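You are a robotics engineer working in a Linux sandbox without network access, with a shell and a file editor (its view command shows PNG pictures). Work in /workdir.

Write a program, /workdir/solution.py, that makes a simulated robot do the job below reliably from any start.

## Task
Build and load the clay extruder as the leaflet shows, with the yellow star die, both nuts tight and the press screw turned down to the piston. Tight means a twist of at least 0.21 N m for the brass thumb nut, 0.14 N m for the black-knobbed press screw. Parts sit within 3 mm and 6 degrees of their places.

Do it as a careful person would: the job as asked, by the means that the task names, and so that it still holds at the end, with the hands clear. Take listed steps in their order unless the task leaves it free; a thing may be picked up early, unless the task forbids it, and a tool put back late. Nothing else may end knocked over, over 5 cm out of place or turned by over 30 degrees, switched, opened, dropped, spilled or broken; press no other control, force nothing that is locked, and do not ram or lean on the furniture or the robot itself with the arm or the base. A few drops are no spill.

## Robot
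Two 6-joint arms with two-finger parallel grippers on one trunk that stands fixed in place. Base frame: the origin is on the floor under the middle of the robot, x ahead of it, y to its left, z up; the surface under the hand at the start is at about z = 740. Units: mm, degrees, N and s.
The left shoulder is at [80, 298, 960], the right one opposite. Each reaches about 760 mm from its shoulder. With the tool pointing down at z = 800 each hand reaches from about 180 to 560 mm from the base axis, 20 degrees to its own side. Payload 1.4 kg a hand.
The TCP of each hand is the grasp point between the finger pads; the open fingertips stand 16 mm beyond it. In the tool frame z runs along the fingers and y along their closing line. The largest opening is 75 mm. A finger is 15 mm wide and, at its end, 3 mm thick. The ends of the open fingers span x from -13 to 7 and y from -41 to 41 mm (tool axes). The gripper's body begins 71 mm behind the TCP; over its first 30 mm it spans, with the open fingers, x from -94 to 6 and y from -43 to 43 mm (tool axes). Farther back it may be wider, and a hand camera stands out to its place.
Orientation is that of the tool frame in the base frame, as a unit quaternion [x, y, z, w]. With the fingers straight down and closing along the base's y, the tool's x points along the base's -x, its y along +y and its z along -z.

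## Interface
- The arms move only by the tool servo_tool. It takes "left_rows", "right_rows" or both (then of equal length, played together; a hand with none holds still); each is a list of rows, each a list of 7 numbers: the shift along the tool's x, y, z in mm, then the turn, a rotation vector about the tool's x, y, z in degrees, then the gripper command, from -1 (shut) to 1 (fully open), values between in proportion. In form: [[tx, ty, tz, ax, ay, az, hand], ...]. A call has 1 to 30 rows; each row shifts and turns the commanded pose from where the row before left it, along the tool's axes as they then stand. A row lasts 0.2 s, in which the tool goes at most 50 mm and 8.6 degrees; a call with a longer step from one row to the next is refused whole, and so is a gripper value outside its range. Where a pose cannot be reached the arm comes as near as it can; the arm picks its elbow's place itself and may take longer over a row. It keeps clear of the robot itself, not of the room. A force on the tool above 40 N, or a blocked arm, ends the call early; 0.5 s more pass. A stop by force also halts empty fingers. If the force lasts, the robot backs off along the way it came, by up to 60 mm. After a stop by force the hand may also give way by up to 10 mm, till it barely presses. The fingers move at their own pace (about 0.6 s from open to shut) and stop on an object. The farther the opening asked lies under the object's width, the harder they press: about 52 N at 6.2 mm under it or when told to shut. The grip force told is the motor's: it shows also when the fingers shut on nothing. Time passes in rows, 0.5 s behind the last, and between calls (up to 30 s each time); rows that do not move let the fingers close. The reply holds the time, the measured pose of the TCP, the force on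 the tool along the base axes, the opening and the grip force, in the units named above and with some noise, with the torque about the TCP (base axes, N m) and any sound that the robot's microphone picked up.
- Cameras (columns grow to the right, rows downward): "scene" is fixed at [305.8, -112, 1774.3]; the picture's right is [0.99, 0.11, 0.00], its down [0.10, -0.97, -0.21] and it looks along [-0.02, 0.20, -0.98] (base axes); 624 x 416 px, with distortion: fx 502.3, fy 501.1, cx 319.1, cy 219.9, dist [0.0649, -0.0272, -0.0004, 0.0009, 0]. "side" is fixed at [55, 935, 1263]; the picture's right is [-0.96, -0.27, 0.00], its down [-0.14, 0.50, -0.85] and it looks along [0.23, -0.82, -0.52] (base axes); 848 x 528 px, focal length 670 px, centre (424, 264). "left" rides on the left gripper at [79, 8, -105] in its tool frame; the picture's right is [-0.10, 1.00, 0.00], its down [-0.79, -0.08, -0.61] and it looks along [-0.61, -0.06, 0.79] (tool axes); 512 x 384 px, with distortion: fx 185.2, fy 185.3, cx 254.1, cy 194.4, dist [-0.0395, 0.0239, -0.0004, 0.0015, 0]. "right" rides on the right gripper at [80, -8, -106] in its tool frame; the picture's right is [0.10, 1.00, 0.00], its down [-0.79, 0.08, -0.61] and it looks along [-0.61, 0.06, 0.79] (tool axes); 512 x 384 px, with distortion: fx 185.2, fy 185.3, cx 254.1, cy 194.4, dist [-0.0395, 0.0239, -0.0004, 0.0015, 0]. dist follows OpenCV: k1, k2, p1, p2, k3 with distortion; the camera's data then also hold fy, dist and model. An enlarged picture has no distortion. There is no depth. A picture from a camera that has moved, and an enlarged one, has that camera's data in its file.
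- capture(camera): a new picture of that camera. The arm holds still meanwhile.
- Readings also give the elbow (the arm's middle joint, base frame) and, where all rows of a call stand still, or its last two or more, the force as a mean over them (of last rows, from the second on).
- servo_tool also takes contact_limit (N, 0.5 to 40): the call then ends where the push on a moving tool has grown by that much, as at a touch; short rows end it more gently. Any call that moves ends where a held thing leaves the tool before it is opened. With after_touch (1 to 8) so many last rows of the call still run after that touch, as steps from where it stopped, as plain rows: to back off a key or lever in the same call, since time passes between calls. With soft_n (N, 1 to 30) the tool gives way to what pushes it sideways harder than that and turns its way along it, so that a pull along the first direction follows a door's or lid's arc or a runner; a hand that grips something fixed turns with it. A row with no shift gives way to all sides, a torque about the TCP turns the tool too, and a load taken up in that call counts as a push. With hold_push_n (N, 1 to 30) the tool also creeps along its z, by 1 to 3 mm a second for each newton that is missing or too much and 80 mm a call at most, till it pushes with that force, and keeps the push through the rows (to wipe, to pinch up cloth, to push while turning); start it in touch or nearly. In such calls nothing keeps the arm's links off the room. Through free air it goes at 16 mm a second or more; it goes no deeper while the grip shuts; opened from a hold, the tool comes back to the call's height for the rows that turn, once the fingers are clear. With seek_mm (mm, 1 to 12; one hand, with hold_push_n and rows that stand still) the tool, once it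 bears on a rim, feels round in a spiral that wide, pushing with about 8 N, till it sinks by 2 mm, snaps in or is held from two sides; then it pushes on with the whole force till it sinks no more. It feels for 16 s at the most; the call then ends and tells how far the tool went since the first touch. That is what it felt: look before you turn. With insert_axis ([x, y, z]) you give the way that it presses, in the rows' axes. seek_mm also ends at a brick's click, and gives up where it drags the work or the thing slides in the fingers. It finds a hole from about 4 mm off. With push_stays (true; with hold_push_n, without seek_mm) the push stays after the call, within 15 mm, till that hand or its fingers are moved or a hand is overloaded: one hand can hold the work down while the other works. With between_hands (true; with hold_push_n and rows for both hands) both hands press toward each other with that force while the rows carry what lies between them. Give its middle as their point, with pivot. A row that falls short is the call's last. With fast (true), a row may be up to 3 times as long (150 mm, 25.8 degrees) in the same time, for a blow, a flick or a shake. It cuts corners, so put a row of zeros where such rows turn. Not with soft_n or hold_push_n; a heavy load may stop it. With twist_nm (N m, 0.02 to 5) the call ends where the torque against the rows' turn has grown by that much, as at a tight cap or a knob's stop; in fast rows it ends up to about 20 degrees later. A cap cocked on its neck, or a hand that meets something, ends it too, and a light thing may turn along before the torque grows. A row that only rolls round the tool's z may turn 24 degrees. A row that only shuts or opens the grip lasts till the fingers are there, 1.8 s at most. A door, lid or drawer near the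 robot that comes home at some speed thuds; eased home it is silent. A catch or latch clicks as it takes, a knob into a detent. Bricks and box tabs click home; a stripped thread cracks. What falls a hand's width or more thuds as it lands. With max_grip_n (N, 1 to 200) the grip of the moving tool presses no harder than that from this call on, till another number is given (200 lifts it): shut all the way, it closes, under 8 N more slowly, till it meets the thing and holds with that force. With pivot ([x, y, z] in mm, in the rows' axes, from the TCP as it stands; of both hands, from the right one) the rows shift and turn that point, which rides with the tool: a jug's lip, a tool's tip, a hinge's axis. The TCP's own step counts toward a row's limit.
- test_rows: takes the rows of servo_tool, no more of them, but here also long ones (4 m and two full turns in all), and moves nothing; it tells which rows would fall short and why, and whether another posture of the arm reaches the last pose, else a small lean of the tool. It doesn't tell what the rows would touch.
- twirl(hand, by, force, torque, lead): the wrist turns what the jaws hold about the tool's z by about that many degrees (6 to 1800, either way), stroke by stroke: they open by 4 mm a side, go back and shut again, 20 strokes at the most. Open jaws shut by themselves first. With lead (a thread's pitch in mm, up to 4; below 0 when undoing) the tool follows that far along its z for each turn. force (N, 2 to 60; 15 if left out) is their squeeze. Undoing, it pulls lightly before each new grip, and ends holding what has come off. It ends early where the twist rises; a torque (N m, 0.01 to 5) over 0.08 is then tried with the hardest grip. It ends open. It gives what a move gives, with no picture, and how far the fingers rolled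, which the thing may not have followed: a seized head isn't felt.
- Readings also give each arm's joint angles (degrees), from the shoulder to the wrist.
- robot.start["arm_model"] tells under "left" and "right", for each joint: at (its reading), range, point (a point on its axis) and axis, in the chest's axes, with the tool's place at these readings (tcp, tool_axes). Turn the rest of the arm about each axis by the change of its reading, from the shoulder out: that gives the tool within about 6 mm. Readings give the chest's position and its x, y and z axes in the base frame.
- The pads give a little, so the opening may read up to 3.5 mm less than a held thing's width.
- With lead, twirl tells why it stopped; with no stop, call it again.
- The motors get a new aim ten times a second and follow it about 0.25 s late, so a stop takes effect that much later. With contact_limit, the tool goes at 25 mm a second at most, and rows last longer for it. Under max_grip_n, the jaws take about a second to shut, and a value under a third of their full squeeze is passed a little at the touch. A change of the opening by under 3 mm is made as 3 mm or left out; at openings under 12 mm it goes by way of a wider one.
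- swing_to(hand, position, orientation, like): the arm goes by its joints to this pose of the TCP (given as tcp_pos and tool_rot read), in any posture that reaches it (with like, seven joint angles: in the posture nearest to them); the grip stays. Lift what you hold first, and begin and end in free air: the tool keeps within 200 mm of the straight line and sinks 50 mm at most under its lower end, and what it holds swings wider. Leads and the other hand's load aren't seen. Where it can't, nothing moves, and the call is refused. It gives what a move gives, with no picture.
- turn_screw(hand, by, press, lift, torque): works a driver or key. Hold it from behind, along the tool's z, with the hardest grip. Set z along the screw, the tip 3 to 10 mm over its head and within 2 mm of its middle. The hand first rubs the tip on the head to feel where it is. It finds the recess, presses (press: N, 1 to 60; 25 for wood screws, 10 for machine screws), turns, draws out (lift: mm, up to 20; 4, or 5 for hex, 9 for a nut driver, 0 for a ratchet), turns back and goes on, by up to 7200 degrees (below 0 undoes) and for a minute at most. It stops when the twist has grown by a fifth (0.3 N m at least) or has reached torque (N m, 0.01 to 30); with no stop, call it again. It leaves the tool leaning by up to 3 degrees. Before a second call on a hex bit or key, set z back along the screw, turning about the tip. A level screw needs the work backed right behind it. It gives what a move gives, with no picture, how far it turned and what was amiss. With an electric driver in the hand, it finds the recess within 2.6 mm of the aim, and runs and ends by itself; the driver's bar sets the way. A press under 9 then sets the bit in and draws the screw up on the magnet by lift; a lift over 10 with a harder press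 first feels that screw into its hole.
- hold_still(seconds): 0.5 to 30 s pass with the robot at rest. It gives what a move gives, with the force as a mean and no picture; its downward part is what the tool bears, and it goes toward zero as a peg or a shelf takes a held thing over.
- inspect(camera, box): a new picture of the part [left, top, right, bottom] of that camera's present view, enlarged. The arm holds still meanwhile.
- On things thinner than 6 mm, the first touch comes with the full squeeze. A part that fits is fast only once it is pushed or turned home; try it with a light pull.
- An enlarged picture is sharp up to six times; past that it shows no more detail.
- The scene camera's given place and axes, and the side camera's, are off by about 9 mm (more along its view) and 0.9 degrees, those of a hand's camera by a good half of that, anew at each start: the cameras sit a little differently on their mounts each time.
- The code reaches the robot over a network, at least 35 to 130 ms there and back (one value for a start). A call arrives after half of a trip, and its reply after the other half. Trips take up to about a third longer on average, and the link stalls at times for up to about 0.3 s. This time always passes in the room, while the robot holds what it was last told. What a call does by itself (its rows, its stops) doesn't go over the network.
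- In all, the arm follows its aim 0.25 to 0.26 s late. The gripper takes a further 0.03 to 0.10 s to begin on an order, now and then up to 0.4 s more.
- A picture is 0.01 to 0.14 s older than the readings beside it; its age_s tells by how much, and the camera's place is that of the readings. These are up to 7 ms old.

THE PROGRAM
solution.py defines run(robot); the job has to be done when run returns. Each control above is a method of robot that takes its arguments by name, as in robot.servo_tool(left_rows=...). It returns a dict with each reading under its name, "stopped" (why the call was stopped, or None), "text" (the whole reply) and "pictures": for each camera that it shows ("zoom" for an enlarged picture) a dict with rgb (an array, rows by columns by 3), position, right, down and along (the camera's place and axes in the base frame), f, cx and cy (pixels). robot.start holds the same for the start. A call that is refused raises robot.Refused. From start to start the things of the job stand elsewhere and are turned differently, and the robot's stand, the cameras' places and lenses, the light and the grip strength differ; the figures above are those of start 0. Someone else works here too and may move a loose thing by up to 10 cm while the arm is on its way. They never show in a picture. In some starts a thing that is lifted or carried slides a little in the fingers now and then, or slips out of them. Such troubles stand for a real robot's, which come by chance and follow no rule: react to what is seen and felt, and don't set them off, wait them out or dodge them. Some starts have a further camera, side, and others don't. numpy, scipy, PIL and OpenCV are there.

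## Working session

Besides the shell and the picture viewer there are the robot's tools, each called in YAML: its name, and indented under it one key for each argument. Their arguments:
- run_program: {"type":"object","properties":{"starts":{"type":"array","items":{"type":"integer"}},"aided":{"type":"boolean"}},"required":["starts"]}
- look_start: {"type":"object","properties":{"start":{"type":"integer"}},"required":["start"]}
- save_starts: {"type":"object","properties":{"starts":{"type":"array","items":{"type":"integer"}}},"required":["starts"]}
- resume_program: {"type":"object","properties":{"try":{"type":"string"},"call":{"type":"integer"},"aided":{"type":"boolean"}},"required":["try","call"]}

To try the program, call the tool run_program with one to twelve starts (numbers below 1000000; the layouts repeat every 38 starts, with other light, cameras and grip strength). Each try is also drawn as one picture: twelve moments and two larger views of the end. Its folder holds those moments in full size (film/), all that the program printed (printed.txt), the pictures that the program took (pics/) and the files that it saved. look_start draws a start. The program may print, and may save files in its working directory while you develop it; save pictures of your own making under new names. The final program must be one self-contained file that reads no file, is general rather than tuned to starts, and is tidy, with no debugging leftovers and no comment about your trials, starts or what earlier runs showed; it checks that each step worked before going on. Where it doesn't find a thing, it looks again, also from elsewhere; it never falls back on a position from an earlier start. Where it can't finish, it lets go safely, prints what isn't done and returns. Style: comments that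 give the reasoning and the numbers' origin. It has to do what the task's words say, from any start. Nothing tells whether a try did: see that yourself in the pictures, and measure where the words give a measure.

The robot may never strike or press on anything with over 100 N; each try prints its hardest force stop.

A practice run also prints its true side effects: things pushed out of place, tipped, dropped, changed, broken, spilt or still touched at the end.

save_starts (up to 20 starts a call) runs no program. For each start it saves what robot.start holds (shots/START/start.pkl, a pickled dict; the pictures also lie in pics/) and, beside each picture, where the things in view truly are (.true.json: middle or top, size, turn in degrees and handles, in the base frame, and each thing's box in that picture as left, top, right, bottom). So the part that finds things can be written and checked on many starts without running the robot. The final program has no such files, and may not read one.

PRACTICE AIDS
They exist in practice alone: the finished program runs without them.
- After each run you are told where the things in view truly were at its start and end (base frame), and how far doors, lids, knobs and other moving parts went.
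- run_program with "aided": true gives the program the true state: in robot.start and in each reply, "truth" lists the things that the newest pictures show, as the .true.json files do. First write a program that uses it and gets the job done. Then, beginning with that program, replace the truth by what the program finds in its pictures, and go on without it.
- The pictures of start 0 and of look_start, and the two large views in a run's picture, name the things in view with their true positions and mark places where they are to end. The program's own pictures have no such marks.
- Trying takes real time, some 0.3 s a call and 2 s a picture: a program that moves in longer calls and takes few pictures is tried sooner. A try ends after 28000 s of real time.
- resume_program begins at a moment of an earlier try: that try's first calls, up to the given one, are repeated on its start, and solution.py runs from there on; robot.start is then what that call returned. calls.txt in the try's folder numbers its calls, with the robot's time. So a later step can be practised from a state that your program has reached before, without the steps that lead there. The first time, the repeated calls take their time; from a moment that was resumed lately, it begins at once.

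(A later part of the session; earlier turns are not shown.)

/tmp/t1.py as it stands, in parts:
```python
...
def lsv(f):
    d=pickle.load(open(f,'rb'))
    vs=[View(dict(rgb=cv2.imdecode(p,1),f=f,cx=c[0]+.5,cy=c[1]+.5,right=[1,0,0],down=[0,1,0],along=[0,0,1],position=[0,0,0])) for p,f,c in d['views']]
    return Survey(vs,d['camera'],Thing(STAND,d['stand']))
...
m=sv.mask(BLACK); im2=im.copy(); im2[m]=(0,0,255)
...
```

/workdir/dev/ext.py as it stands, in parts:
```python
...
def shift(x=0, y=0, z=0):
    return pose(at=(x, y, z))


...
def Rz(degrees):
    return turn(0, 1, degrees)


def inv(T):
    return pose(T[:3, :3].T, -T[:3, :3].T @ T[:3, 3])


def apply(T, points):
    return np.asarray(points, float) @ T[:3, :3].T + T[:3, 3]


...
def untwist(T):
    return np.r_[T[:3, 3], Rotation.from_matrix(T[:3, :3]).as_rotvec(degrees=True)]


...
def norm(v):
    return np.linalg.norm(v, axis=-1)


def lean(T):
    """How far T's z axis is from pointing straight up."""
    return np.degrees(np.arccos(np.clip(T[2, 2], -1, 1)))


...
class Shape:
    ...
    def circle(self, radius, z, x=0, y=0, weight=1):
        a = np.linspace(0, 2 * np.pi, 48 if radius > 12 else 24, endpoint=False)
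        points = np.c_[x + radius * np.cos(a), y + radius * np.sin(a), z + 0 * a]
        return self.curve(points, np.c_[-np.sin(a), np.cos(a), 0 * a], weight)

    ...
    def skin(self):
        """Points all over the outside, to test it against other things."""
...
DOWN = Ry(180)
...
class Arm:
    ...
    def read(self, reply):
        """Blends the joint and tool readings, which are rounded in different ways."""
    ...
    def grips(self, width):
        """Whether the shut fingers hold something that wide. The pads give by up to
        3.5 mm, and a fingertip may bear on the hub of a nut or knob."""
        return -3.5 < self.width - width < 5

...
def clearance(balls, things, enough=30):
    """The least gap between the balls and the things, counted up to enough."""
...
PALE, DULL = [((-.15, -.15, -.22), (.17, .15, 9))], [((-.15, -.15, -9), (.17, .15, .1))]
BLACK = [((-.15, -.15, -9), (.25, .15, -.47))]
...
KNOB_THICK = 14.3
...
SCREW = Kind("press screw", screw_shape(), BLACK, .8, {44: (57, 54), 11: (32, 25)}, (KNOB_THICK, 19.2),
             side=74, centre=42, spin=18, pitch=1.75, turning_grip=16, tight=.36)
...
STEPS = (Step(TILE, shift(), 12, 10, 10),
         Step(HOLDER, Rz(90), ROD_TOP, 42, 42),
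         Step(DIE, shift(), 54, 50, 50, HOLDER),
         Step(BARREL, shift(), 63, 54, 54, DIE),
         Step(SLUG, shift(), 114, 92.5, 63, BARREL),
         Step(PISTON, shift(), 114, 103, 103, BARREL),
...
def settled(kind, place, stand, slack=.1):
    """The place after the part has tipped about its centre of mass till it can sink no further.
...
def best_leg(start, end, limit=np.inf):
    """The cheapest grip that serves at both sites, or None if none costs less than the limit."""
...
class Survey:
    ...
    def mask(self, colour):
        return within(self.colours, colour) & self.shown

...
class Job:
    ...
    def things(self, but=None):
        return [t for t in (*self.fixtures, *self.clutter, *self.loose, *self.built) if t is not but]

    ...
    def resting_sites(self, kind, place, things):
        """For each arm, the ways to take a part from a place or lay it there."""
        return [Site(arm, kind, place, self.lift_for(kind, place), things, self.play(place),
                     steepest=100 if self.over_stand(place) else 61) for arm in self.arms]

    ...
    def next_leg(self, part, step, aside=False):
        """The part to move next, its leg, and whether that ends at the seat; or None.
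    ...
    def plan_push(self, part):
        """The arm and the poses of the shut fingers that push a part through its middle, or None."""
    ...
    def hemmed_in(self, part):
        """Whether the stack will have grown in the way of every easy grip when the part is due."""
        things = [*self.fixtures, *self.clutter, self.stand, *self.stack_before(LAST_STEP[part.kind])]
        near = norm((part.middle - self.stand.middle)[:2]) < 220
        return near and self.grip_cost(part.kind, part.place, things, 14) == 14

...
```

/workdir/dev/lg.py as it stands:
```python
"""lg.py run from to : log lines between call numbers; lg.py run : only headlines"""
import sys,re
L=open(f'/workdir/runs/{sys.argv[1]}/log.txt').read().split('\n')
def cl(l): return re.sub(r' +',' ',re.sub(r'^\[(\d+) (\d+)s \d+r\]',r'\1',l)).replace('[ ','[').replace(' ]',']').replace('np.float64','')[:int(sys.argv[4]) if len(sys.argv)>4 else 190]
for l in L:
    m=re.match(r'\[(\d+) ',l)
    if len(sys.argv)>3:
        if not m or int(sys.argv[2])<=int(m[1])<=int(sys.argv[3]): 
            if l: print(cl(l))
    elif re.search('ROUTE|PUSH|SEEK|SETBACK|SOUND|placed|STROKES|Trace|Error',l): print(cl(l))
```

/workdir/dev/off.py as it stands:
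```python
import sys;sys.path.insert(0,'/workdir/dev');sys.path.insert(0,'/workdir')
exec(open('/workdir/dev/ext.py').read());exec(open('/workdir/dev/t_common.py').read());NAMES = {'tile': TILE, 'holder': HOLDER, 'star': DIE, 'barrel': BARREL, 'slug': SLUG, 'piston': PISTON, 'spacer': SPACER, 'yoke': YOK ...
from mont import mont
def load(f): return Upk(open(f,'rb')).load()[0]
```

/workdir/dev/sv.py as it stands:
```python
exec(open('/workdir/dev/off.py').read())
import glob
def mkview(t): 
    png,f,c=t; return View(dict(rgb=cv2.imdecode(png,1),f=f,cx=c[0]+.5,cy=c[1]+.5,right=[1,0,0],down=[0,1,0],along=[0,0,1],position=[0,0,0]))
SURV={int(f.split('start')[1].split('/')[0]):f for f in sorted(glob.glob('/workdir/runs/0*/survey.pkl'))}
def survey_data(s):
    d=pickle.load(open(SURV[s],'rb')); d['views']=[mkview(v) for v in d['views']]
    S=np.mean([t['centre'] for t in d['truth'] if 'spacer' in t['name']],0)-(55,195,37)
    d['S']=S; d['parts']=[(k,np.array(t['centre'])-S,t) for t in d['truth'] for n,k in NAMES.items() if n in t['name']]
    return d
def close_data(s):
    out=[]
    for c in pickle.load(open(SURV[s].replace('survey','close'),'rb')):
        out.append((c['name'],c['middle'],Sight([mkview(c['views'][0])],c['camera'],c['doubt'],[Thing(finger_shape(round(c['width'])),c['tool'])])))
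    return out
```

```bash
cd /workdir && python3 dev/lg.py 047_start26 770 1110 170 | grep -v "change\|drift\|settled\|TEXT" | awk '/tight/{c++; if(c%8) next} {print}' | cut -c1-170 | head -120
```

```text
770 STROKE seen 0.69 [-2.27 0.31 139.61 -0.08 0.07 19.6] 139.52
771 begin [-1.27 0.25 -0.06]
773 end [0.25 -0.12 -2.43] -120.03 27.2 False [-4.1 -4.7 0.1] [0.21 -0.13 0.04]
776 STROKE seen 0.67 [-1.86 -0.04 138.95 -0.1 0.14 19.6] 139.1
778 begin [-0.82 0.08 -1.07]
780 end [1.31 -0.37 2.13] -120.45 28.6 False [-2.9 -3.8 -0.3] [0.04 0.01 0.08]
783 STROKE seen 0.64 [-2.05 -0.09 138.73 -0.11 0.08 19.59] 138.68
785 begin [-3.64 -3.16 -4.06]
787 end [-1.7 -0.63 1.67] -10.37 28.6 True [-0.5 0.2 -1.2] [0.01 -0.05 0.]
790 STROKE seen 0.69 [-2.56 0.32 138.62 -0.08 0.09 19.6] 138.66
790 CHECKPOINT threaded
802 tight 0.07 -7.72 26.9 [2.9 1.6 1.1] [0.13 -0.08 0.04]
810 tight 0.06 -15.78 26.9 [1.7 1. -0.3] [0.08 -0.16 0.08]
818 tight 0.03 -23.88 26.9 [4. 1.5 1.8] [-0.13 0.07 0.03]
826 tight 0.05 -31.79 26.9 [3.4 0.2 0.2] [0.14 0.09 0.05]
834 tight -0.01 -40.14 26.9 [1.9 0. -0.2] [0.08 0.09 0.08]
842 tight 0.02 -47.82 26.9 [-0.1 -1.1 0.] [0.14 0.04 0.04]
850 tight 0.03 -55.73 26.9 [-2. -2. -0.3] [-0.12 0.24 0.06]
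858 tight 0.02 -63.7 26.9 [-0.2 -0.9 0.5] [0.02 0.19 0.09]
866 tight 0.1 -71.21 26.9 [-1.2 -1.3 0.5] [-0.09 0.19 0.05]
874 tight 0.03 -79.61 26.9 [-0.5 -2. -1.1] [0.11 0.23 0.06]
882 tight 0.01 -87.82 26.9 [-5.4 -6.1 1.4] [0.36 -0.25 0.07]
890 tight -0.01 -95.84 26.9 [-3.7 -3. 1.1] [0.15 -0.05 0.05]
898 tight 0.12 -103.2 26.9 [-3.7 -2.3 0.2] [-0.17 0.04 0.09]
914 scene stand 0.75 1880.7 [-1.53 -0. -0.18 -0.02 0.09 -0.62]
914 SURVEY [('press screw', array([-15., -189., 4.]), 72)] 4
914 STROKES right 3.2 [-3.83 0. 21.92 0. -22.5 0.] 90
916 STROKE seen 0.58 [-1.94 1.27 139.1 -0.08 -0. 19.59] 138.64
920 STROKE seen 0.64 [-1.59 1.06 138.75 -0.19 -0.09 19.58] 138.64
921 begin [-0.23 -0.2 1.01]
923 end [1.79 -1.58 -0.34] -119.73 28.9 False [-3.2 -3.1 1.3] [0.06 -0.07 0.04]
926 STROKE seen 0.64 [-1.5 0.86 138.13 -0.15 -0.03 19.57] 138.22
928 begin [-1.96 0.52 -3.78]
930 end [-0.05 -0.21 -4.6] -1.04 35.7 True [-1.4 -0.6 0.1] [-0.01 0.08 -0.06]
933 STROKE seen 0.65 [-1.06 0.72 138.48 -0.08 -0.06 19.57] 138.22
933 CHECKPOINT threaded
943 tight 0.04 -6.97 26.9 [3.9 1.2 0.2] [-0.01 0.13 0.07]
951 tight 0.04 -14.93 26.9 [2.9 0.4 -0.1] [0.05 -0.19 0.05]
959 tight 0.03 -22.95 26.9 [4.5 1.5 0.1] [0.06 0.06 0.07]
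967 tight 0.13 -30.4 26.9 [-0.3 -0.8 -0.7] [0.08 -0.03 0.04]
975 tight 0.09 -38.7 26.9 [2. 0.6 1.] [0.02 -0.02 0.05]
983 tight 0.05 -46.84 26.9 [1.9 2.2 0.3] [-0.03 0.16 0.1]
991 tight 0.11 -54.59 26.9 [0.5 0.1 2.6] [-0.15 0.12 0.03]
999 tight 0.11 -62.71 26.9 [-3.3 -3.4 0.] [0.01 -0.13 0.02]
1007 tight 0.19 -70.24 26.9 [-1.2 -1.5 1.1] [-0.03 0.19 0.04]
1015 tight 0.08 -78.94 26.9 [-4.1 -3.9 -0.2] [0.13 -0.06 0.05]
1023 tight 0.09 -87.12 26.9 [-3.3 -4.6 1.2] [0.22 -0.08 0.06]
1031 tight 0.19 -94.36 26.9 [-2.3 -3.3 0.1] [0.2 0.14 0.13]
1039 tight 0.26 -102.04 26.9 [-2.3 -5. -0.1] [0.16 0.12 0.22]
1056 scene stand 0.76 1892.1 [-1.59 -0.76 -0.02 -0.01 0.06 -1.12]
1056 SURVEY [('press screw', array([-15., -189., 4.]), 72)] 4
1056 STROKES right 3.29 [-3.83 0. 21.92 0. -22.5 0.] 90
1058 STROKE seen 0.58 [-1.87 0.14 137.73 -0.15 -0.12 19.58] 138.22
1062 STROKE seen 0.65 [-1.39 -0.2 138.52 -0.14 -0.08 19.56] 138.22
1062 begin [-0.55 -0.66 0.06]
1064 end [-0.72 -0.33 -1.64] -1.45 28.9 True [-4.4 -1.8 -2.8] [0. -0.1 -0.06]
1067 STROKE seen 0.61 [-0.71 -0.69 138.07 -0.06 -0.11 19.55] 138.22
1067 CHECKPOINT threaded
1077 tight -0.04 -5.93 28.2 [0.3 0.1 -0.5] [0.09 0.04 0.01]
1085 tight 0.16 -12.76 26.9 [1.6 0.8 -0.9] [-0.08 0.01 0.06]
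1093 tight 0.28 -20.15 26.9 [2.4 0.6 0.6] [0. 0.17 0.31]
1101 tight 0.41 -27.53 26.9 [1.1 -1.3 -0.1] [0.14 0.24 0.5]
1105 CHECKPOINT thumb nut
1107 ROUTE press screw right 1.64 44.0 [-8.66 0. 60.49 -0. -120. -0.] [-129.67 170.33 29.3] False
1109 measure press screw 0.48 148.0 [13.07 -7.29 -1.16] 74.75
1109 askew 0.49 146.3 [12.77 -7.39 -0.31] 78.7
```

```bash
cd /workdir && for d in runs/04[067]_start*; do echo "== ${d#runs/}"; grep -h "ROUTE press\|SETBACK\|PUSH\|PUT AWAY\|placed press" $d/log.txt | sed -n '/ROUTE press/,$p' | sed 's/^\[\([0-9]*\)[^]]*\]/\1/; s/  */ /g; s/press screw//; s/ROUTE//' | cut -c1-105 | head -14; done | awk '/^==/{if(n>2)print b; b=$0; n=0; next}{b=b"\n"$0; n++}END{if(n>2)print b}'
```

```text
== 040_start38
865   left 0.96 44.0 [-10. 0. 65.49 -0. -90. -0. ] [-81.54 148.46 31.98] False
885   left 1.8 44.0 [ -5. 0. 73.75 0. -30. 0. ] [ -3.71 1.48 211.55] True
915 placed  55.6 0.57 293.6 [ -0.86 1.12 -0.25 0.65 0.25 -57.89]
== 040_start45
848   right 6.16 14.3 [ 0. 29.2 64.85 -90. -0. 0. ] [-130.9 -269.8 49.29] False
863 SETBACK the right arm was stopped: stopped in row 4 (right hand): the held thing left the tool; the c
877   left 0.67 44.0 [-10. 0. 65.49 -0. -90. -0. ] [-123.3 269.64 31.65] False
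904   left 2.48 44.0 [ -6.09 0. 73.29 0. -37.5 0. ] [ -6.11 2.36 211.76] True
939 placed  55.2 0.61 294.2 [ -0.55 0.7 -0.72 0.7 0.54 -36.29]
== 040_start46
833   right 1.92 11.0 [ -8.66 0. 35.49 -0. -120. -0. ] [-101.63 128.33 22.34] False
854   left 1.96 44.0 [ -5. 0. 73.75 0. -30. 0. ] [ -3.32 0.67 211.39] True
893 placed  56.4 0.59 288.6 [ -0.96 1.3 -0.41 0.2 1.24 -58.44]
== 040_start49
771   left 6.63 14.3 [ 0. 29.2 64.85 0. 127.28 127.28] [-130.9 149.78 49.29] False
792 SETBACK the left arm was stopped: stopped in row 4 (left hand): the held thing left the tool; the com
807   left 0.82 44.0 [ -9.66 0. 62.9 -0. -105. -0. ] [-124.93 268.6 30.62] False
826   left 2.23 44.0 [ -6.09 0. 73.29 0. -37.5 0. ] [ -5.08 -1.03 211.86] True
860 placed  56.8 0.55 313.4 [ 0.32 -0.18 -1.25 0.6 0.72 -43.84]
== 040_start52
809   right 1.89 44.0 [ -9.91 0. 64.18 -0. -97.5 -0. ] [-162.57 26.68 31.24] False
811   right 6.94 14.3 [ 0. 29.2 64.85 -90. -0. 0. ] [-154.25 -204.24 50.24] False
830   left 3.2 44.0 [ -6.09 0. 73.29 0. -37.5 0. ] [ -6.28 -0.45 211.93] True
881 placed  55.0 0.48 305.2 [ -2.34 1.72 0.01 0.84 1.1 -18.01]
== 040_start53
972   right 2.04 11.0 [ -8.66 0. 35.49 -0. -120. -0. ] [-101.63 128.33 22.34] False
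993   left 2.19 44.0 [ -5. 0. 73.75 0. -30. 0. ] [ -5.67 1.6 212.65] True
1030 placed  56.6 0.59 290.6 [ 0.11 0.2 -1.12 0.13 0.71 -51.53]
== 046_start43
808   right 2.6 11.0 [ -9.66 0. 30.9 -0. -105. -0. ] [-149.94 100.02 22.02] False
832   left 2.62 44.0 [ -6.09 0. 73.29 0. -37.5 0. ] [ -5.35 0.66 212.68] True
870 placed  55.9 0.61 302.0 [ -0.36 0.56 -0.56 0.18 0.42 -23.45]
== 046_start52
836   right 2.38 11.0 [ -9.66 0. 30.9 -0. -105. -0. ] [-162.54 89.8 21.69] False
838   right 7.31 14.3 [ 0. 29.2 64.85 -90. -0. 0. ] [-134.38 -275.07 54.71] False
858   right 3.7 44.0 [ -7.93 0. 71.57 0. -52.5 0. ] [ -4. -4.75 209.5 ] True
902 placed  56.7 0.59 331.6 [-1.9 -1.39 1.05 -0.11 0.4 4.66]
== 046_start76
787   left 0.84 44.0 [ -9.91 0. 66.79 0. -82.5 0. ] [-90.63 174.36 32.26] False
808   left 1.76 44.0 [ -5. 0. 73.75 0. -30. 0. ] [ -5.18 4.64 211.43] True
840 placed  56.6 0.61 289.8 [ -0.26 0.77 -0.18 0.56 0.5 -52.46]
== 046_start77
800   right 1.63 44.0 [ 9.24 0. 69.31 0. 67.5 0. ] [-160. 73.3 32.36] False
822   left 2.38 44.0 [ -6.09 0. 73.29 0. -37.5 0. ] [ -4.33 0.36 210.74] True
833 SETBACK the left arm was stopped: stopped in row 4 (left hand): the held thing left the tool; the com
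847   left 2.29 44.0 [ -6.09 0. 73.29 0. -37.5 0. ] [ -4.33 0.36 210.74] True
882 placed  56.8 0.55 301.8 [ -0.31 0.59 -0.56 0.48 0.56 -18.23]
== 046_start79
779   right 1.88 11.0 [ -9.66 0. 30.9 -0. -105. -0. ] [-148.1 98.32 21.7 ] False
789 SETBACK the right arm was stopped: stopped in row 5 (right hand): the held thing left the tool; the c
804   right 3.72 44.0 [ -7.07 0. 72.56 0. -45. 0. ] [ -2.3 -5.04 211.17] True
848 placed  56.6 0.67 304.8 [-1.46 -0.66 0.13 -0.25 0.56 17.33]
== 046_start80
66   left 0.57 44.0 [ 7.07 0. 72.56 0. 45. 0. ] [-126.82 -219.51 30.95] False
175   left 0.6 44.0 [ 7.07 0. 72.56 0. 45. 0. ] [-126.82 -219.51 30.95] False
803   right 2.45 44.0 [ -6.09 0. 73.29 0. -37.5 0. ] [ -2.44 -4.83 210.56] True
835 placed  56.5 0.64 300.0 [-1.31 -0.15 -0.15 0.49 0.78 52.72]
== 046_start83
821   right 7.58 11.0 [ -9.24 0. 29.66 -0. -112.5 -0. ] [-148.94 147.63 20.97] False
845   left 2.43 44.0 [ -6.09 0. 73.29 0. -37.5 0. ] [ -4.8 -0.24 211.41] True
880 placed  55.4 0.62 296.6 [ 0.42 -0.37 -1.45 0.42 0.35 -22.27]
== 046_start85
895   right 0.98 44.0 [ -9.66 0. 62.9 -0. -105. -0. ] [-126.39 120.07 30.62] False
918   left 1.88 44.0 [ -5. 0. 73.75 0. -30. 0. ] [ -4.41 2.31 209.88] True
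953 placed  55.7 0.64 289.6 [ -0.76 0.99 0.07 0.24 0.63 -63.74]
== 046_start87
765   left 6.4 14.3 [ 0. 29.2 64.85 0. 127.28 127.28] [-130.75 119.24 50.24] False
784   left 2.01 44.0 [ -5. 0. 73.75 0. -30. 0. ] [ -5.8 2.65 212.7 ] True
819 placed  56.0 0.64 291.6 [-1.08 1.35 0.13 0.73 0.3 0.82]
== 046_start90
815   right 7.28 14.3 [ 0. 29.2 64.85 -90. -0. 0. ] [ -95.76 -269.25 50.24] False
830 SETBACK the fingers missed the 
845   right 5.72 11.0 [ -9.66 0. 30.9 -0. -105. -0. ] [-162.54 89.8 21.69] False
863 SETBACK something is in the right hand's way
868 SETBACK something is in the right hand's way
889   left 2.97 44.0 [ 9.24 0. 69.31 0. 67.5 0. ] [-157.61 276.78 32.05] False
899 SETBACK the  is not where it was
915 PUSH  [ 161.82 -134.24 18.02] [ -0. -90. 0.] -4.22
948 PUSH  [ 171.25 -152.99 18.04] [ -0. -90. 0.] -3.35
979 PUSH  [ 178.41 -167.34 18.04] [-51.96 30. 0. ] -4.66
1005 PUSH  [ 165.97 -141.05 18.05] [ -0. -90. 0.] -4.81
1038 PUSH  [ 176.35 -159.88 18.04] [ -0. -90. 0.] -3.98
1115   right 4.53 11.0 [ 9.24 0. 44.31 0. 67.5 0. ] [-142.62 -60.97 25.05] False
1121   right 8.89 11.0 [ 7.93 0. 27.4 0. 127.5 0. ] [-131.87 -228.97 44.6 ] False
== 046_start92
782   left 1.12 11.0 [ 9.66 0. 43.07 0. 75. 0. ] [-157.53 201.48 25.1 ] False
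816   left 2.21 44.0 [ -5. 0. 73.75 0. -30. 0. ] [ -5.29 0.25 212.03] True
852 placed  55.6 0.62 289.4 [-0.57 1.02 -0.08 0.87 0.49 -9.6 ]
== 047_start125
780   left 6.55 14.3 [ 0. 29.2 64.85 0. 127.28 127.28] [-135.9 174.78 49.29] False
795 SETBACK the left arm was stopped: stopped in row 8 (left hand): the held thing left the tool; the com
809   left 1.21 11.0 [ 9.24 0. 44.31 0. 67.5 0. ] [-160.03 252.7 25.36] False
827   left 2.12 44.0 [ -5. 0. 73.75 0. -30. 0. ] [ -3.33 0.05 212.59] True
862 placed  55.2 0.65 292.0 [ -0.75 1.53 0.62 0.75 -0.21 -20.71]
== 047_start128
792   right 6.48 14.3 [ 0. 29.2 64.85 -90. -0. 0. ] [-134.98 -275.12 54.29] False
806 SETBACK the fingers missed the 
820   right 4.88 11.0 [ -9.66 0. 30.9 -0. -105. -0. ] [-162.54 89.8 21.69] False
846   left 2.72 44.0 [ -5. 0. 73.75 0. -30. 0. ] [ -5.21 1.84 211.6 ] True
873 SETBACK the  does not catch its thread
875 PUT AWAY  -4.87 [-160.08 212.74 4.09 -0.31 -107.92 -143.87]
901   left 2.49 44.0 [ -5. 0. 73.75 0. -30. 0. ] [ -4.68 4.49 210.99] True
937 placed  55.5 0.63 299.0 [ -0.32 0.55 -0.48 0.21 0.86 -82.06]
== 047_start129
874   right 3.9 11.0 [ -9.66 0. 30.9 -0. -105. -0. ] [-114.94 150.02 22.02] False
896   left 2.1 44.0 [ -5. 0. 73.75 0. -30. 0. ] [ -3.48 1.08 211.46] True
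931 placed  55.5 0.61 306.6 [ -0.06 0.06 -0.69 0.22 0.21 -44.01]
932 SETBACK a pose is out of reach
944 SETBACK a pose is out of reach
955 SETBACK a pose is out of reach
966 SETBACK a pose is out of reach
977 SETBACK a pose is out of reach
988 SETBACK a pose is out of reach
999 SETBACK a pose is out of reach
1010 SETBACK a pose is out of reach
1021 SETBACK a pose is out of reach
1032 SETBACK a pose is out of reach
== 047_start20
790   right 2.55 11.0 [ 8.66 0. 38.49 0. 60. 0. ] [ -28.88 -157.01 22.89] False
803 SETBACK the right arm was stopped: stopped in row 7 (right hand): the held thing left the tool; the c
822   left 2.45 11.0 [ 3.83 0. 30.44 0. 157.5 0. ] [-13.7 224.01 41.56] False
847   left 2.0 11.0 [ 0. 0. 27.7 0. 180. 0. ] [-125. 275. 44.3] False
865   left 4.65 11.0 [ 8.66 0. 35.49 0. 120. 0. ] [-159.96 305.61 22.33] False
887   left 2.95 44.0 [ -5. 0. 73.75 0. -30. 0. ] [ -3.94 1.28 212.9 ] True
921 placed  55.4 0.59 293.6 [ -1.05 0.72 -0.44 0.65 0.58 -13.65]
== 047_start21
66   right 10.7 14.3 [ 0. 29.2 64.85 0. 127.28 127.28] [-125.01 -283.17 50.27] False
804   right 3.1 44.0 [ -7.07 0. 72.56 0. -45. 0. ] [ -4.85 -5.25 210.38] True
849 placed  56.8 0.69 300.4 [-1.17 -0.44 -0.02 -0.25 0.61 11.54]
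== 047_start22
790   right 1.07 44.0 [ -9.91 0. 64.18 -0. -97.5 -0. ] [-125.52 120.84 31.21] False
819   left 2.09 44.0 [ -5. 0. 73.75 0. -30. 0. ] [ -2.32 0.75 212.67] True
857 placed  55.2 0.57 289.2 [ 0.07 0.54 -0.38 0.53 0.23 -50.36]
== 047_start25
805   right 8.94 14.3 [ 0. 29.2 64.85 -90. -0. 0. ] [-135.63 160.66 52.82] False
831   left 1.86 44.0 [ -6.09 0. 73.29 0. -37.5 0. ] [ -6.76 1.06 211.38] True
835 SETBACK the  is not where it was
854   right 2.8 44.0 [ -6.09 0. 73.29 0. -37.5 0. ] [ -3.97 -5.81 211.38] True
858 SETBACK the  is not where it was
877   left 3.59 44.0 [ -7.93 0. 71.57 0. -52.5 0. ] [ -8.55 1.55 209.66] True
879 SETBACK the  is not where it was
898   left 0.85 44.0 [ -3.83 0. 73.92 0. -22.5 0. ] [ -4.58 0.46 212. ] True
900   right 1.57 11.0 [ -8.66 0. 35.49 -0. -120. -0. ] [-144.98 151.81 22.05] False
904   right 2.94 11.0 [ 8.66 0. 35.49 0. 120. 0. ] [-160.04 -305.61 22.33] False
914 SETBACK the fingers missed the 
929   left 2.15 11.0 [ 8.66 0. 35.49 0. 120. 0. ] [-159.96 305.61 22.33] False
939 SETBACK the fingers missed the 
954   right 5.92 11.0 [ -7.93 0. 27.4 -0. -127.5 -0. ] [-151.97 147.98 19.39] False
== 047_start26
1107   right 1.64 44.0 [ -8.66 0. 60.49 -0. -120. -0. ] [-129.67 170.33 29.3 ] False
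1114   right 5.65 14.3 [ 0. 29.2 64.85 0. 127.28 127.28] [-160.01 -233.17 50.27] False
1130 SETBACK the right arm was stopped: stopped in row 4 (right hand): the held thing left the tool; the 
1144   right 2.61 44.0 [ -6.09 0. 73.29 0. -37.5 0. ] [ -5.57 -4.17 210.72] True
1178 placed  55.8 0.6 301.8 [-1.18 -0.29 -0.04 0.05 0.63 39.93]
== 047_start27
836   right 0.79 44.0 [ -9.24 0. 61.66 -0. -112.5 -0. ] [-128.98 171.01 30.18] False
861   left 2.42 44.0 [ -6.09 0. 73.29 0. -37.5 0. ] [ -4.79 1.79 211.67] True
895 placed  56.6 0.62 312.6 [ -0.05 0.34 -0.47 0.25 0.05 -12.4 ]
```

```bash
cd /workdir && cat dev/trt.py; ls runs/047_start20/ck_* runs/047_start128/ck_* runs/047_start25/ck_* | tr '\n' ' '; python3 dev/lg.py 047_start20 788 890 170 | grep -v "change\|drift\|settled\|TEXT" | cut -c1-170
```

```text
"""route statistics for random places: trt.py mode(moved|dropped) n seed"""
exec(open("/workdir/dev/off.py").read())
import glob,copy
def say(*a): pass
def first(s):
    d=[d for d in sorted(glob.glob(f'/workdir/runs/0[2-9]*_start{s}')) if glob.glob(d+'/ck_*') and glob.glob(d+'/sv_*')]
    if not d: return None
    return sorted(glob.glob(d[-1]+'/ck_*'),key=lambda f:int(f.split('_')[-1][:-4]))[0]
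CK={s:first(s) for s in range(20) if first(s)}
def scene(s,n,mode,rng):
    job=load(CK[s]); step=STEPS[n]
    for arm in job.arms: arm.failures=[]
    for k in range(n if mode=='dropped' else 0):
        st=STEPS[k]; p=min((p for p in job.loose if p.kind is st.kind),key=lambda p: norm(p.place[:3,3]-st.spot[:3,3])); job.loose.remove(p)
        p.place=st.spot@shift(z=st.seat); job.built.append(p)
    part=min((p for p in job.loose if p.kind is step.kind),key=lambda p: norm(p.place[:3,3]-step.spot[:3,3])); home=part.place
    relief=Relief(job.things(part))
    while True:
        if mode=='moved':
            a=rng.uniform(0,360); r=rng.uniform(30,100)
            T=shift(r*np.cos(np.radians(a)),r*np.sin(np.radians(a)))@home@np.eye(4); T=shift(*apply(T,part.kind.head))@Rz(rng.uniform(-40,40))@shift(*-apply(T,part.kind.head))@T
        else:
            at=(home[:3,3]*max(0,rng.uniform(-1,1))+np.r_[rng.normal(size=2)*70,0])*(1,1,0)
            flat=[T for T in part.kind.lies if lean(T)%180<1]; side=[T for T in part.kind.lies if lean(T)%180>1]
            ps={TILE:0,HOLDER:0,YOKE:0,DIE:.1,NUT:.1,PISTON:.3,SLUG:.6,BARREL:.6,SPACER:1,SCREW:1}[part.kind]
            L=side if rng.random()<ps else flat
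            T=Rz(rng.uniform(0,360))@L[rng.integers(len(L))]; T=shift(*at-apply(T,part.kind.head))@T
        T=settled(part.kind,T,job.stand)
        skin=apply(T,part.shape.skin)
        if clearance(np.c_[skin,0*skin[:,0]],[t for t in job.things(part) if t is not job.stand]+[Thing(Shape(*STAND.solids[1:]))])>1: break
    part.place=T; part.perched=job.over_stand(T)
    return job,part,step
def solve(job,part,step,mode):
    legs=[]
    for _ in range(6):
        way=job.next_leg(part,step,False)
        if not way:
            plan=job.plan_push(part)
            if not plan: return False,legs
            mv=(plan[1][-1]-plan[1][0])[:3,3]; mv*=1-9/norm(mv); part.place=settled(part.kind,shift(*mv)@part.place,job.stand); legs.append(tuple(map(int,mv[:2]))); continue
        p,leg,direct=way
        legs.append((p.kind.name[:6],leg.arm.name[0],round(float(leg.cost),1)))
        if direct: return True,legs
        p.place=leg.end@inv(p.kind.grips[leg.grip]); p.perched=False
    return False,legs
if __name__=='__main__':
    mode,N,seed=sys.argv[1],int(sys.argv[2]),int(sys.argv[3]); tally={}
    for i in (range(seed,seed+N) if N else map(int,sys.argv[4:])):
        rng=np.random.default_rng(i); s=list(CK)[rng.integers(len(CK))]; n=i%12
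        job,part,step=scene(s,n,mode,rng); t=time.time(); at=apply(part.place,part.kind.head).round(); ln=round(lean(part.place))
        ok,legs=solve(job,part,step,mode); tally.setdefault(part.kind.name,[]).append(ok)
        if not ok or not N or time.time()-t>25: print(i,'s',s,round(-job.fixtures[1].place[0,3]),part.kind.name,at,ln,ok,legs,round(time.time()-t),flush=True)
    print({k:f'{sum(v)}/{len(v)}' for k,v in tally.items()})
runs/047_start128/ck_1050.pkl runs/047_start128/ck_1074.pkl runs/047_start128/ck_137.pkl runs/047_start128/ck_178.pkl runs/047_start128/ck_217.pkl runs/047_start128/ck_258.pkl runs/047_start128/ck_294.pkl runs/047_start128/ck_335.pkl runs/047_start128/ck_372.pkl runs/047_start128/ck_410.pkl runs/047_start128/ck_453.pkl runs/047_start128/ck_602.pkl runs/047_start128/ck_633.pkl runs/047_start128/ck_64.pkl runs/047_start128/ck_769.pkl runs/047_start128/ck_790.pkl runs/047_start20/ck_1034.pkl runs/047_start20/ck_1055.pkl runs/047_start20/ck_113.pkl runs/047_start20/ck_155.pkl runs/047_start20/ck_222.pkl runs/047_start20/ck_258.pkl runs/047_start20/ck_315.pkl runs/047_start20/ck_348.pkl runs/047_start20/ck_385.pkl runs/047_start20/ck_418.pkl runs/047_start20/ck_449.pkl runs/047_start20/ck_590.pkl runs/047_start20/ck_616.pkl runs/047_start20/ck_67.pkl runs/047_start20/ck_765.pkl runs/047_start20/ck_788.pkl runs/047_start25/ck_108.pkl runs/047_start25/ck_151.pkl runs/047_start25/ck_208.pkl runs/047_start25/ck_251.pkl runs/047_start25/ck_287.pkl runs/047_start25/ck_329.pkl runs/047_start25/ck_366.pkl runs/047_start25/ck_406.pkl runs/047_start25/ck_447.pkl runs/047_start25/ck_590.pkl runs/047_start25/ck_618.pkl runs/047_start25/ck_64.pkl runs/047_start25/ck_753.pkl runs/047_start25/ck_776.pkl 788 CHECKPOINT thumb nut
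790 ROUTE press screw right 2.55 11.0 [8.66 0. 38.49 0. 60. 0.] [-28.88 -157.01 22.89] False
793 measure press screw 0.25 154.9 [3.69 -6.9 1.07] 71.23
793 askew 0.34 144.1 [11.31 -5.69 2.65] 69.95
799 gripped 11.0 10.2 [-0.37 1.37 0.3 -0.13 0.07 -0.01]
803 SETBACK the right arm was stopped: stopped in row 7 (right hand): the held thing left the tool; the commanded pose is now the measured one
822 scene stand 0.71 1929.8 [-0.19 2.15 -0.12 -0.14 0.13 -0.27]
822 SURVEY [('press screw', array([96., -155., 72.]), 180)] 4
822 ROUTE press screw left 2.45 11.0 [3.83 0. 30.44 0. 157.5 0.] [-13.7 224.01 41.56] False
824 measure press screw 0.45 168.5 [-1.11 3.57 1.39] 178.17
824 askew 0.48 168.5 [-2.23 3.96 3.86] 176.32
835 gripped 11.0 10.6 [0.43 -0.88 0.68 0.05 0.16 0.09]
840 hand 10.6 0.63 0.65 [0.6 0.46 0.17 0.18 0.08 0.31] choice 0 [0.63, 0.65] foot [0.57 0.47 0.18]
847 ROUTE press screw left 2.0 11.0 [0. 0. 27.7 0. 180. 0.] [-125. 275. 44.3] False
849 measure press screw 0.32 166.5 [2.77 0.97 1.15] 179.19
849 askew 0.4 158.9 [2.34 0.92 1.93] 173.74
853 gripped 11.0 10.4 [-0.75 -0.96 0.92 0.06 0.07 -0.1]
858 hand 10.4 0.64 0.67 [-2.01 0.26 -0.26 -0.06 -0.22 -0.33] choice 0 [0.64, 0.67] foot [-1.91 0.24 -0.27]
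865 ROUTE press screw left 4.65 11.0 [8.66 0. 35.49 0. 120. 0.] [-159.96 305.61 22.33] False
867 measure press screw 0.51 157.0 [-3.44 1.34 1.14] 178.98
872 gripped 11.0 10.2 [-0.25 1.05 0.31 -0.4 -0.37 0.56]
877 hand 10.2 0.53 0.57 [-2.91 1.54 4.5 4.06 0.62 2.31] choice 1 [0.53, 0.57] foot [-3. 0.82 4.86]
879 hand 10.2 0.53 0.56 [-1.82 1.51 2.8 3.22 0.97 1.81] choice 0 [0.53, 0.56, 0.56] foot [-1.97 0.95 3.38]
887 ROUTE press screw left 2.95 44.0 [-5. 0. 73.75 0. -30. 0.] [-3.94 1.28 212.9] True
890 measure press screw 0.57 158.6 [1.19 2.75 0.22] 74.99
```

```bash
cd /workdir && cat > /tmp/tscrew.py <<'E'
src=open('/workdir/dev/trt.py').read().split("if __name__")[0]
exec(src)
cks=[f for f in (sorted(glob.glob(d+'/ck_*'),key=lambda f:int(f.split('_')[-1][:-4]))[-3] for d in sorted(glob.glob('/workdir/runs/047_start*')) if not d.endswith(('23','25','129')))]
base=SCREW.grip_costs.copy()
for extra in map(float,sys.argv[3:]):
    SCREW.grip_costs=base+extra*(SCREW.widths==KNOB_THICK); out=[]
    for i in range(int(sys.argv[1]),int(sys.argv[2])):
        rng=np.random.default_rng(i); job=load(cks[i%len(cks)])
        for arm in job.arms: arm.failures=[]
        part=next(p for p in job.loose if p.kind is SCREW)
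        while True:
            T=Rz(rng.uniform(0,360))@SCREW.side; T=shift(*np.r_[rng.uniform(-190,190),rng.uniform(-380,380),0]-apply(T,SCREW.head))@T
            T=settled(SCREW,T,job.stand); skin=apply(T,part.shape.skin)
            if clearance(np.c_[skin,0*skin[:,0]],job.things(part))>8: break
        part.place=T; legs=[]; ok=False
        for _ in range(5):
            way=job.next_leg(part,STEPS[-1],False)
            if not way:
                plan=job.plan_push(part)
                if not plan: break
                mv=(plan[1][-1]-plan[1][0])[:3,3]; mv*=1-9/norm(mv); part.place=settled(part.kind,shift(*mv)@part.place,job.stand); legs.append('push'); continue
            p,leg,ok=way; legs.append(f'{SCREW.widths[leg.grip]:.0f}:{leg.cost:.0f}')
            if ok: break
            p.place=leg.end@inv(p.kind.grips[leg.grip])
        out.append((ok,legs)); 
        if not ok or len(legs)>2 or any(l.startswith('14') for l in legs): print(extra,i,apply(T,SCREW.head)[:2].round(),round(np.degrees(np.arctan2(T[1,2],T[0,2]))),round(-job.fixtures[1].place[0,3]),ok,legs,flush=True)
    print(extra,'ok',sum(o for o,l in out),len(out),'legs',np.bincount([len(l) for o,l in out]))
E
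(timeout 550 python3 /tmp/tscrew.py 0 45 0 > /tmp/s0.txt 2>&1 &); timeout 550 python3 /tmp/tscrew.py 0 45 15 > /tmp/s15.txt 2>&1; sleep 5; cat /tmp/s0.txt /tmp/s15.txt
```

```text
0.0 ok 45 45 legs [ 0 30 15]
15.0 ok 45 45 legs [ 0 30 15]
```

```bash
cd /workdir && cat > /tmp/tscrew2.py <<'E'
src=open('/workdir/dev/trt.py').read().split("if __name__")[0]
exec(src)
base=SCREW.grip_costs.copy()
for d in sys.argv[1:]:
  L=open(f'/workdir/runs/{d}/log.txt').read()
  n=re.findall(r'\[(\d+) [^\]]*\] CHECKPOINT thumb nut',L)[-1]
  for extra in (0,15,100):
    SCREW.grip_costs=base+extra*(SCREW.widths==KNOB_THICK)
    job=load(f'/workdir/runs/{d}/ck_{n}.pkl')
    part=next(p for p in job.loose if p.kind is SCREW); T=part.place; legs=[]; ok=False
    for _ in range(5):
            way=job.next_leg(part,STEPS[-1],False)
            if not way:
                plan=job.plan_push(part)
                if not plan: break
                mv=(plan[1][-1]-plan[1][0])[:3,3]; mv*=1-9/norm(mv); part.place=settled(part.kind,shift(*mv)@part.place,job.stand); legs.append('push'); continue
            p,leg,ok=way; legs.append(f'{SCREW.widths[leg.grip]:.0f}:{leg.cost:.1f}')
            if ok: break
            p.place=leg.end@inv(p.kind.grips[leg.grip])
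    print(d,extra,apply(T,SCREW.head)[:2].round(),round(np.degrees(np.arctan2(T[1,2],T[0,2]))),round(-job.fixtures[1].place[0,3]),ok,legs,flush=True)
E
(timeout 550 python3 /tmp/tscrew2.py 047_start125 047_start128 047_start25 047_start26  > /tmp/s0.txt 2>&1 &); timeout 550 python3 /tmp/tscrew2.py 046_start87 046_start52 046_start90 046_start83 > /tmp/s15.txt 2>&1; sleep 15; cat /tmp/s0.txt /tmp/s15.txt
```

```text
047_start125 0 [158.  13.] 21 447 True ['14:6.5', '44:2.0']
047_start125 15 [158.  13.] 21 447 True ['14:21.5', '44:2.0']
047_start125 100 [158.  13.] 21 447 True ['push', '11:1.8', '44:2.0']
047_start128 0 [ 178. -233.] -41 526 True ['14:6.5', '44:3.6']
047_start128 15 [ 178. -233.] -41 526 True ['14:21.5', '44:3.6']
047_start128 100 [ 178. -233.] -41 526 True ['push', '11:2.0', '44:2.7']
047_start25 0 [131. -53.] -3 455 True ['push', '44:1.1', '44:1.9']
047_start25 15 [131. -53.] -3 455 True ['push', '44:1.1', '44:1.9']
047_start25 100 [131. -53.] -3 455 True ['push', '44:1.1', '44:1.9']
046_start87 0 [157.  15.] 23 445 True ['14:6.4', '44:2.0']
046_start87 15 [157.  15.] 23 445 True ['14:21.4', '44:2.0']
046_start87 100 [157.  15.] 23 445 True ['push', '11:2.5', '44:2.0']
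046_start52 0 [ 170. -237.] -42 527 True ['11:2.4', '44:2.7']
046_start52 15 [ 170. -237.] -42 527 True ['11:2.4', '44:2.7']
046_start52 100 [ 170. -237.] -42 527 True ['11:2.4', '44:2.7']
046_start90 0 [ 175. -236.] -42 522 True ['14:7.3', '44:3.9']
046_start90 15 [ 175. -236.] -42 522 True ['14:22.3', '44:3.9']
046_start90 100 [ 175. -236.] -42 522 True ['push', '11:2.0', '44:2.7']
046_start83 0 [ 172. -215.] -36 510 True ['11:7.6', '44:2.4']
046_start83 15 [ 172. -215.] -36 510 True ['11:7.6', '44:2.4']
046_start83 100 [ 172. -215.] -36 510 True ['11:7.6', '44:2.4']
```

```bash
cd /workdir && cat > /tmp/tscrew3.py <<'E'
src=open('/workdir/dev/trt.py').read().split("if __name__")[0]
exec(src)
base=SCREW.grip_costs.copy()
for d in sys.argv[1:]:
  L=open(f'/workdir/runs/{d}/log.txt').read()
  n=re.findall(r'\[(\d+) [^\]]*\] CHECKPOINT prepared',L)[-1]
  for extra in (15,):
    SCREW.grip_costs=base+extra*(SCREW.widths==KNOB_THICK)
    job=load(f'/workdir/runs/{d}/ck_{n}.pkl')
    part=next(p for p in job.loose if p.kind is SCREW); T=part.place
    way=job.next_leg(part,STEPS[-1],True)
    print(d,extra,apply(T,SCREW.head).round(),round(lean(T)),round(np.degrees(np.arctan2(T[1,2],T[0,2]))),(-job.fixtures[1].place[:2,3]).round(),job.hemmed_in(part),way and (way[0].kind.name,way[0].kind.widths[way[1].grip],way[1].cost,way[1].arm.name),flush=True)
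    for name,things in (('none',[]),('stand',[job.stand]),('clutter',job.clutter),('loose',[t for t in job.loose if t is not part]),('fix',job.fixtures)):
        print('   ',name,[ (l.arm.name[0],SCREW.widths[l.grip],round(float(l.cost),1),untwist(SCREW.grips[l.grip]@DOWN)[4].round()) for l in (best_leg(s,s,60) for s in job.resting_sites(SCREW,T,things)) if l])
E
timeout 550 python3 /tmp/tscrew3.py 047_start125 047_start128 047_start25 047_start26 047_start21 040_start45 046_start83 | sed 's/np.float64//g'
```

```text
047_start125 15 [103.  83.  22.] 75 57 [447.  68.] False ('press screw', (44.0), (1.0397165068008856), 'left')
    none [('l', (44.0), 0.8, (-82.0)), ('r', (11.0), 2.4, (-120.0))]
    stand [('l', (44.0), 1.0, (-90.0))]
    clutter [('l', (44.0), 0.8, (-82.0)), ('r', (11.0), 2.4, (-120.0))]
    loose [('l', (44.0), 0.8, (-82.0)), ('r', (11.0), 2.4, (-120.0))]
    fix [('l', (44.0), 0.8, (-82.0)), ('r', (11.0), 2.4, (-120.0))]
047_start128 15 [ 178. -233.   10.] 74 -41 [526. 117.] False ('press screw', (14.3), (21.844400047496134), 'right')
    none [('r', (44.0), 2.5, (-113.0))]
    stand [('r', (44.0), 2.5, (-113.0))]
    clutter [('r', (44.0), 2.5, (-113.0))]
    loose [('r', (44.0), 2.5, (-113.0))]
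    fix [('r', (14.3), 22.2, (-0.0))]
047_start25 15 [131. -53.  10.] 87 -3 [455.  68.] True None
    none [('l', (44.0), 1.1, (-120.0)), ('r', (44.0), 3.4, (0.0))]
    stand []
    clutter [('l', (44.0), 1.1, (-120.0)), ('r', (44.0), 3.4, (0.0))]
    loose [('l', (44.0), 1.1, (-120.0)), ('r', (44.0), 3.4, (0.0))]
    fix [('l', (44.0), 1.1, (-120.0)), ('r', (44.0), 3.4, (0.0))]
047_start26 15 [  19. -138.   24.] 72 57 [466.   9.] False ('press screw', (44.0), (1.4238463647965174), 'right')
    none [('l', (44.0), 1.5, (-68.0)), ('r', (44.0), 0.3, (-82.0))]
    stand [('l', (11.0), 6.2, (52.0)), ('r', (44.0), 1.2, (-90.0))]
    clutter [('l', (44.0), 1.5, (-68.0)), ('r', (44.0), 0.3, (-82.0))]
    loose [('l', (44.0), 1.5, (-68.0)), ('r', (44.0), 0.3, (-82.0))]
    fix [('l', (44.0), 1.5, (-68.0)), ('r', (44.0), 0.3, (-75.0))]
047_start21 15 [  53. -145.   23.] 76 143 [517.  18.] True ('press screw', (14.3), (25.70403735044361), 'right')
    none [('l', (44.0), 8.1, (30.0)), ('r', (44.0), 0.8, (60.0))]
    stand [('r', (44.0), 0.8, (60.0))]
    clutter [('l', (44.0), 8.1, (30.0)), ('r', (44.0), 0.8, (60.0))]
    loose [('l', (44.0), 8.1, (30.0)), ('r', (44.0), 0.8, (60.0))]
    fix [('r', (14.3), 30.9, (127.0))]
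040_start45 15 [  96. -238.   23.] 76 -88 [505.  65.] False ('press screw', (44.0), (2.3425117216466393), 'right')
    none [('r', (11.0), 1.4, (75.0))]
    stand [('r', (11.0), 1.4, (75.0))]
    clutter [('r', (11.0), 1.4, (75.0))]
    loose [('r', (11.0), 1.4, (75.0))]
    fix [('r', (44.0), 3.3, (-75.0))]
046_start83 15 [  99. -240.   22.] 74 -90 [510.  65.] False ('press screw', (44.0), (1.8756834291072917), 'right')
    none [('r', (11.0), 1.3, (68.0))]
    stand [('r', (11.0), 1.3, (68.0))]
    clutter [('r', (11.0), 1.3, (68.0))]
    loose [('r', (11.0), 1.3, (68.0))]
    fix [('r', (44.0), 2.4, (-75.0))]
```

```bash
cd /workdir && cat /tmp/t1.py; echo ------; cat dev/tsv2.py; ls runs/047_start25/sv_*; ls runs/04[067]_start*/sv_*.pkl | wc -l; ls shots | wc -l
```

```text
exec(open("/workdir/dev/off.py").read())
def lsv(f):
    d=pickle.load(open(f,'rb'))
    vs=[View(dict(rgb=cv2.imdecode(p,1),f=f,cx=c[0]+.5,cy=c[1]+.5,right=[1,0,0],down=[0,1,0],along=[0,0,1],position=[0,0,0])) for p,f,c in d['views']]
    return Survey(vs,d['camera'],Thing(STAND,d['stand']))
sv=lsv('/workdir/runs/047_start25/sv_847.pkl')
im=np.clip(sv.image,0,255).astype(np.uint8)[...,::-1].copy()
m=sv.mask(BLACK); im2=im.copy(); im2[m]=(0,0,255)
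for s in sv.spots: cv2.circle(im2,tuple(((s[:2]-sv.LOW)/sv.STEP)[::-1].round().astype(int).tolist()),6,(0,255,0),1)
cv2.imwrite('/tmp/m.png',np.vstack([im[:260],im2[:260]]))
p=np.array([-155,204,8.])
for s in sv.spots:
    if norm(s-p)<70: print(s,sv.share(BLACK,s+SCREW.disc))
c=((p[:2]-sv.LOW)/sv.STEP).astype(int)
print(sv.colours[c[0]-8:c[0]+24:3,c[1]-16:c[1]+16:3,2].round(1))
print(sv.colours[c[0]-8:c[0]+24:3,c[1]-16:c[1]+16:3,0].round(2))
------
"""tsv2.py run/sv_N.pkl ...: redo a first survey offline, picture to /tmp/sv.png"""
exec(open('/workdir/dev/sv.py').read())
_fp=Survey.find_part; SC={}
def fp(self,*a):
    f=_fp(self,*a)
    if f: SC[f.pose.tobytes()]=f.score
    if V: print('   ',a[0].name,len(a[2]),len(a[3]),f and (round(f.score,2),round(f.count),apply(f.pose,a[0].head).round(),round(lean(f.pose))))
    return f
Survey.find_part=fp; V='-v' in sys.argv
for f in [a for a in sys.argv[1:] if a!='-v']:
    d=pickle.load(open(f,'rb')); stand=Thing(STAND,d['stand']); S=Survey([mkview(v) for v in d['views']],d['camera'],stand)
    cl=S.find_clutter(); spots=list(S.spots)
    for c in cl+[Thing(Shape(BLOCK))]: S.claim(c)
    S.claim(stand,20)
    found=S.find_parts([st.kind for st in STEPS],[stand,Thing(Shape(BLOCK))])
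    print(f.split('runs/')[-1],len(found),' '.join(f"{p.kind.name.split()[-1]}:{SC[p.place.tobytes()]:.2f}" for p in found),flush=True)
    im=np.clip(S.image[...,::-1],0,255).astype(np.uint8).copy(); eye=d['camera'][:3,3]; im=cv2.resize(im,None,fx=2,fy=2)
    def px(P): P=eye+(P-eye)*((eye[2]-8)/(eye[2]-P[:,2]))[:,None]; return (2*(P[:,:2]-S.LOW)/S.STEP)[:,::-1].round().astype(int)
    for p in found: cv2.putText(im,p.kind.name.split()[-1],tuple(px(p.middle[None])[0]+(10,-20)),0,.5,(0,255,0),1)
    for u in px(np.array(spots).reshape(-1,3)): cv2.circle(im,tuple(u),2,(255,0,255),-1)
    cv2.imwrite('/tmp/sv.png',im)
runs/047_start25/sv_1004.pkl
runs/047_start25/sv_1011.pkl
runs/047_start25/sv_1036.pkl
runs/047_start25/sv_1054.pkl
runs/047_start25/sv_1061.pkl
runs/047_start25/sv_15.pkl
runs/047_start25/sv_164.pkl
runs/047_start25/sv_805.pkl
runs/047_start25/sv_847.pkl
runs/047_start25/sv_854.pkl
runs/047_start25/sv_870.pkl
runs/047_start25/sv_877.pkl
runs/047_start25/sv_891.pkl
runs/047_start25/sv_898.pkl
runs/047_start25/sv_929.pkl
runs/047_start25/sv_954.pkl
runs/047_start25/sv_973.pkl
runs/047_start25/sv_980.pkl
167
20
```

```bash
cd /workdir && cat > /tmp/t2.py <<'E'
exec(open('/tmp/t1.py').read().split("sv=lsv")[0])
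ims=[]
for f in sys.argv[1:]:
    sv=lsv(f); self=sv
    dark = np.where(self.mask(DULL), -self.colours[..., 2], 0).astype(np.float32)
    dark = cv2.GaussianBlur(cv2.morphologyEx(dark, cv2.MORPH_OPEN, np.ones((6, 6))), (0, 0), 4)
    dark -= .5 * cv2.GaussianBlur(dark, (0, 0), 16)
    peaks = (dark == cv2.dilate(dark, np.ones((21, 21)))) & (dark > .1)
    o=np.argsort(-dark[peaks])
    print([(tuple(p[:2].astype(int).tolist()),round(float(d),2),bool(b)) for p,d,b in zip(self.points[peaks][o],dark[peaks][o],self.mask(BLACK)[peaks][o])][:25])
    im=np.clip(sv.image,0,255).astype(np.uint8)[...,::-1].copy()
    im2=im.copy(); im2[sv.mask(DULL)]//=2; im2[sv.mask(BLACK)]=(0,0,255)
    for s in sv.spots: cv2.circle(im,tuple(((s[:2]-sv.LOW)/sv.STEP)[::-1].round().astype(int).tolist()),3,(0,255,0),1)
    ims.append(np.hstack([im,im2]))
cv2.imwrite('/tmp/m.png',np.vstack(ims))
E
python3 /tmp/t2.py runs/047_start25/sv_847.pkl runs/047_start25/sv_805.pkl
```

```text
[((225, -157), 0.74, True), ((276, -472), 0.53, True), ((117, -555), 0.47, True), ((297, -523), 0.47, True), ((151, 118), 0.45, True), ((157, 70), 0.44, True), ((183, -126), 0.44, True), ((82, -513), 0.43, True), ((166, -3), 0.43, True), ((190, -178), 0.42, True), ((193, -202), 0.42, True), ((-201, -123), 0.41, True), ((97, -402), 0.41, True), ((70, -439), 0.41, True), ((117, -165), 0.4, True), ((115, 27), 0.4, True), ((-201, -172), 0.4, True), ((-201, -258), 0.4, True), ((117, -240), 0.4, True), ((117, -192), 0.4, True), ((117, -120), 0.4, True), ((117, -283), 0.4, True), ((117, -9), 0.4, True), ((-201, -232), 0.4, True), ((-201, -294), 0.39, True)]
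[((226, -157), 0.74, True), ((117, -75), 0.65, True), ((120, -114), 0.63, True), ((274, -469), 0.53, True), ((297, -522), 0.48, True), ((118, -555), 0.48, True), ((150, 123), 0.45, True), ((157, 69), 0.45, True), ((181, -117), 0.44, True), ((166, -1), 0.44, True), ((190, -180), 0.43, True), ((193, -207), 0.43, True), ((97, -402), 0.42, True), ((-201, -130), 0.41, True), ((115, 24), 0.41, True), ((70, -439), 0.41, True), ((-201, -258), 0.41, True), ((-201, -232), 0.41, True), ((118, -295), 0.4, True), ((118, -213), 0.4, True), ((-201, -292), 0.4, True), ((118, -180), 0.4, True), ((115, 85), 0.39, True), ((-201, -13), 0.39, True), ((-201, 16), 0.39, True)]
```

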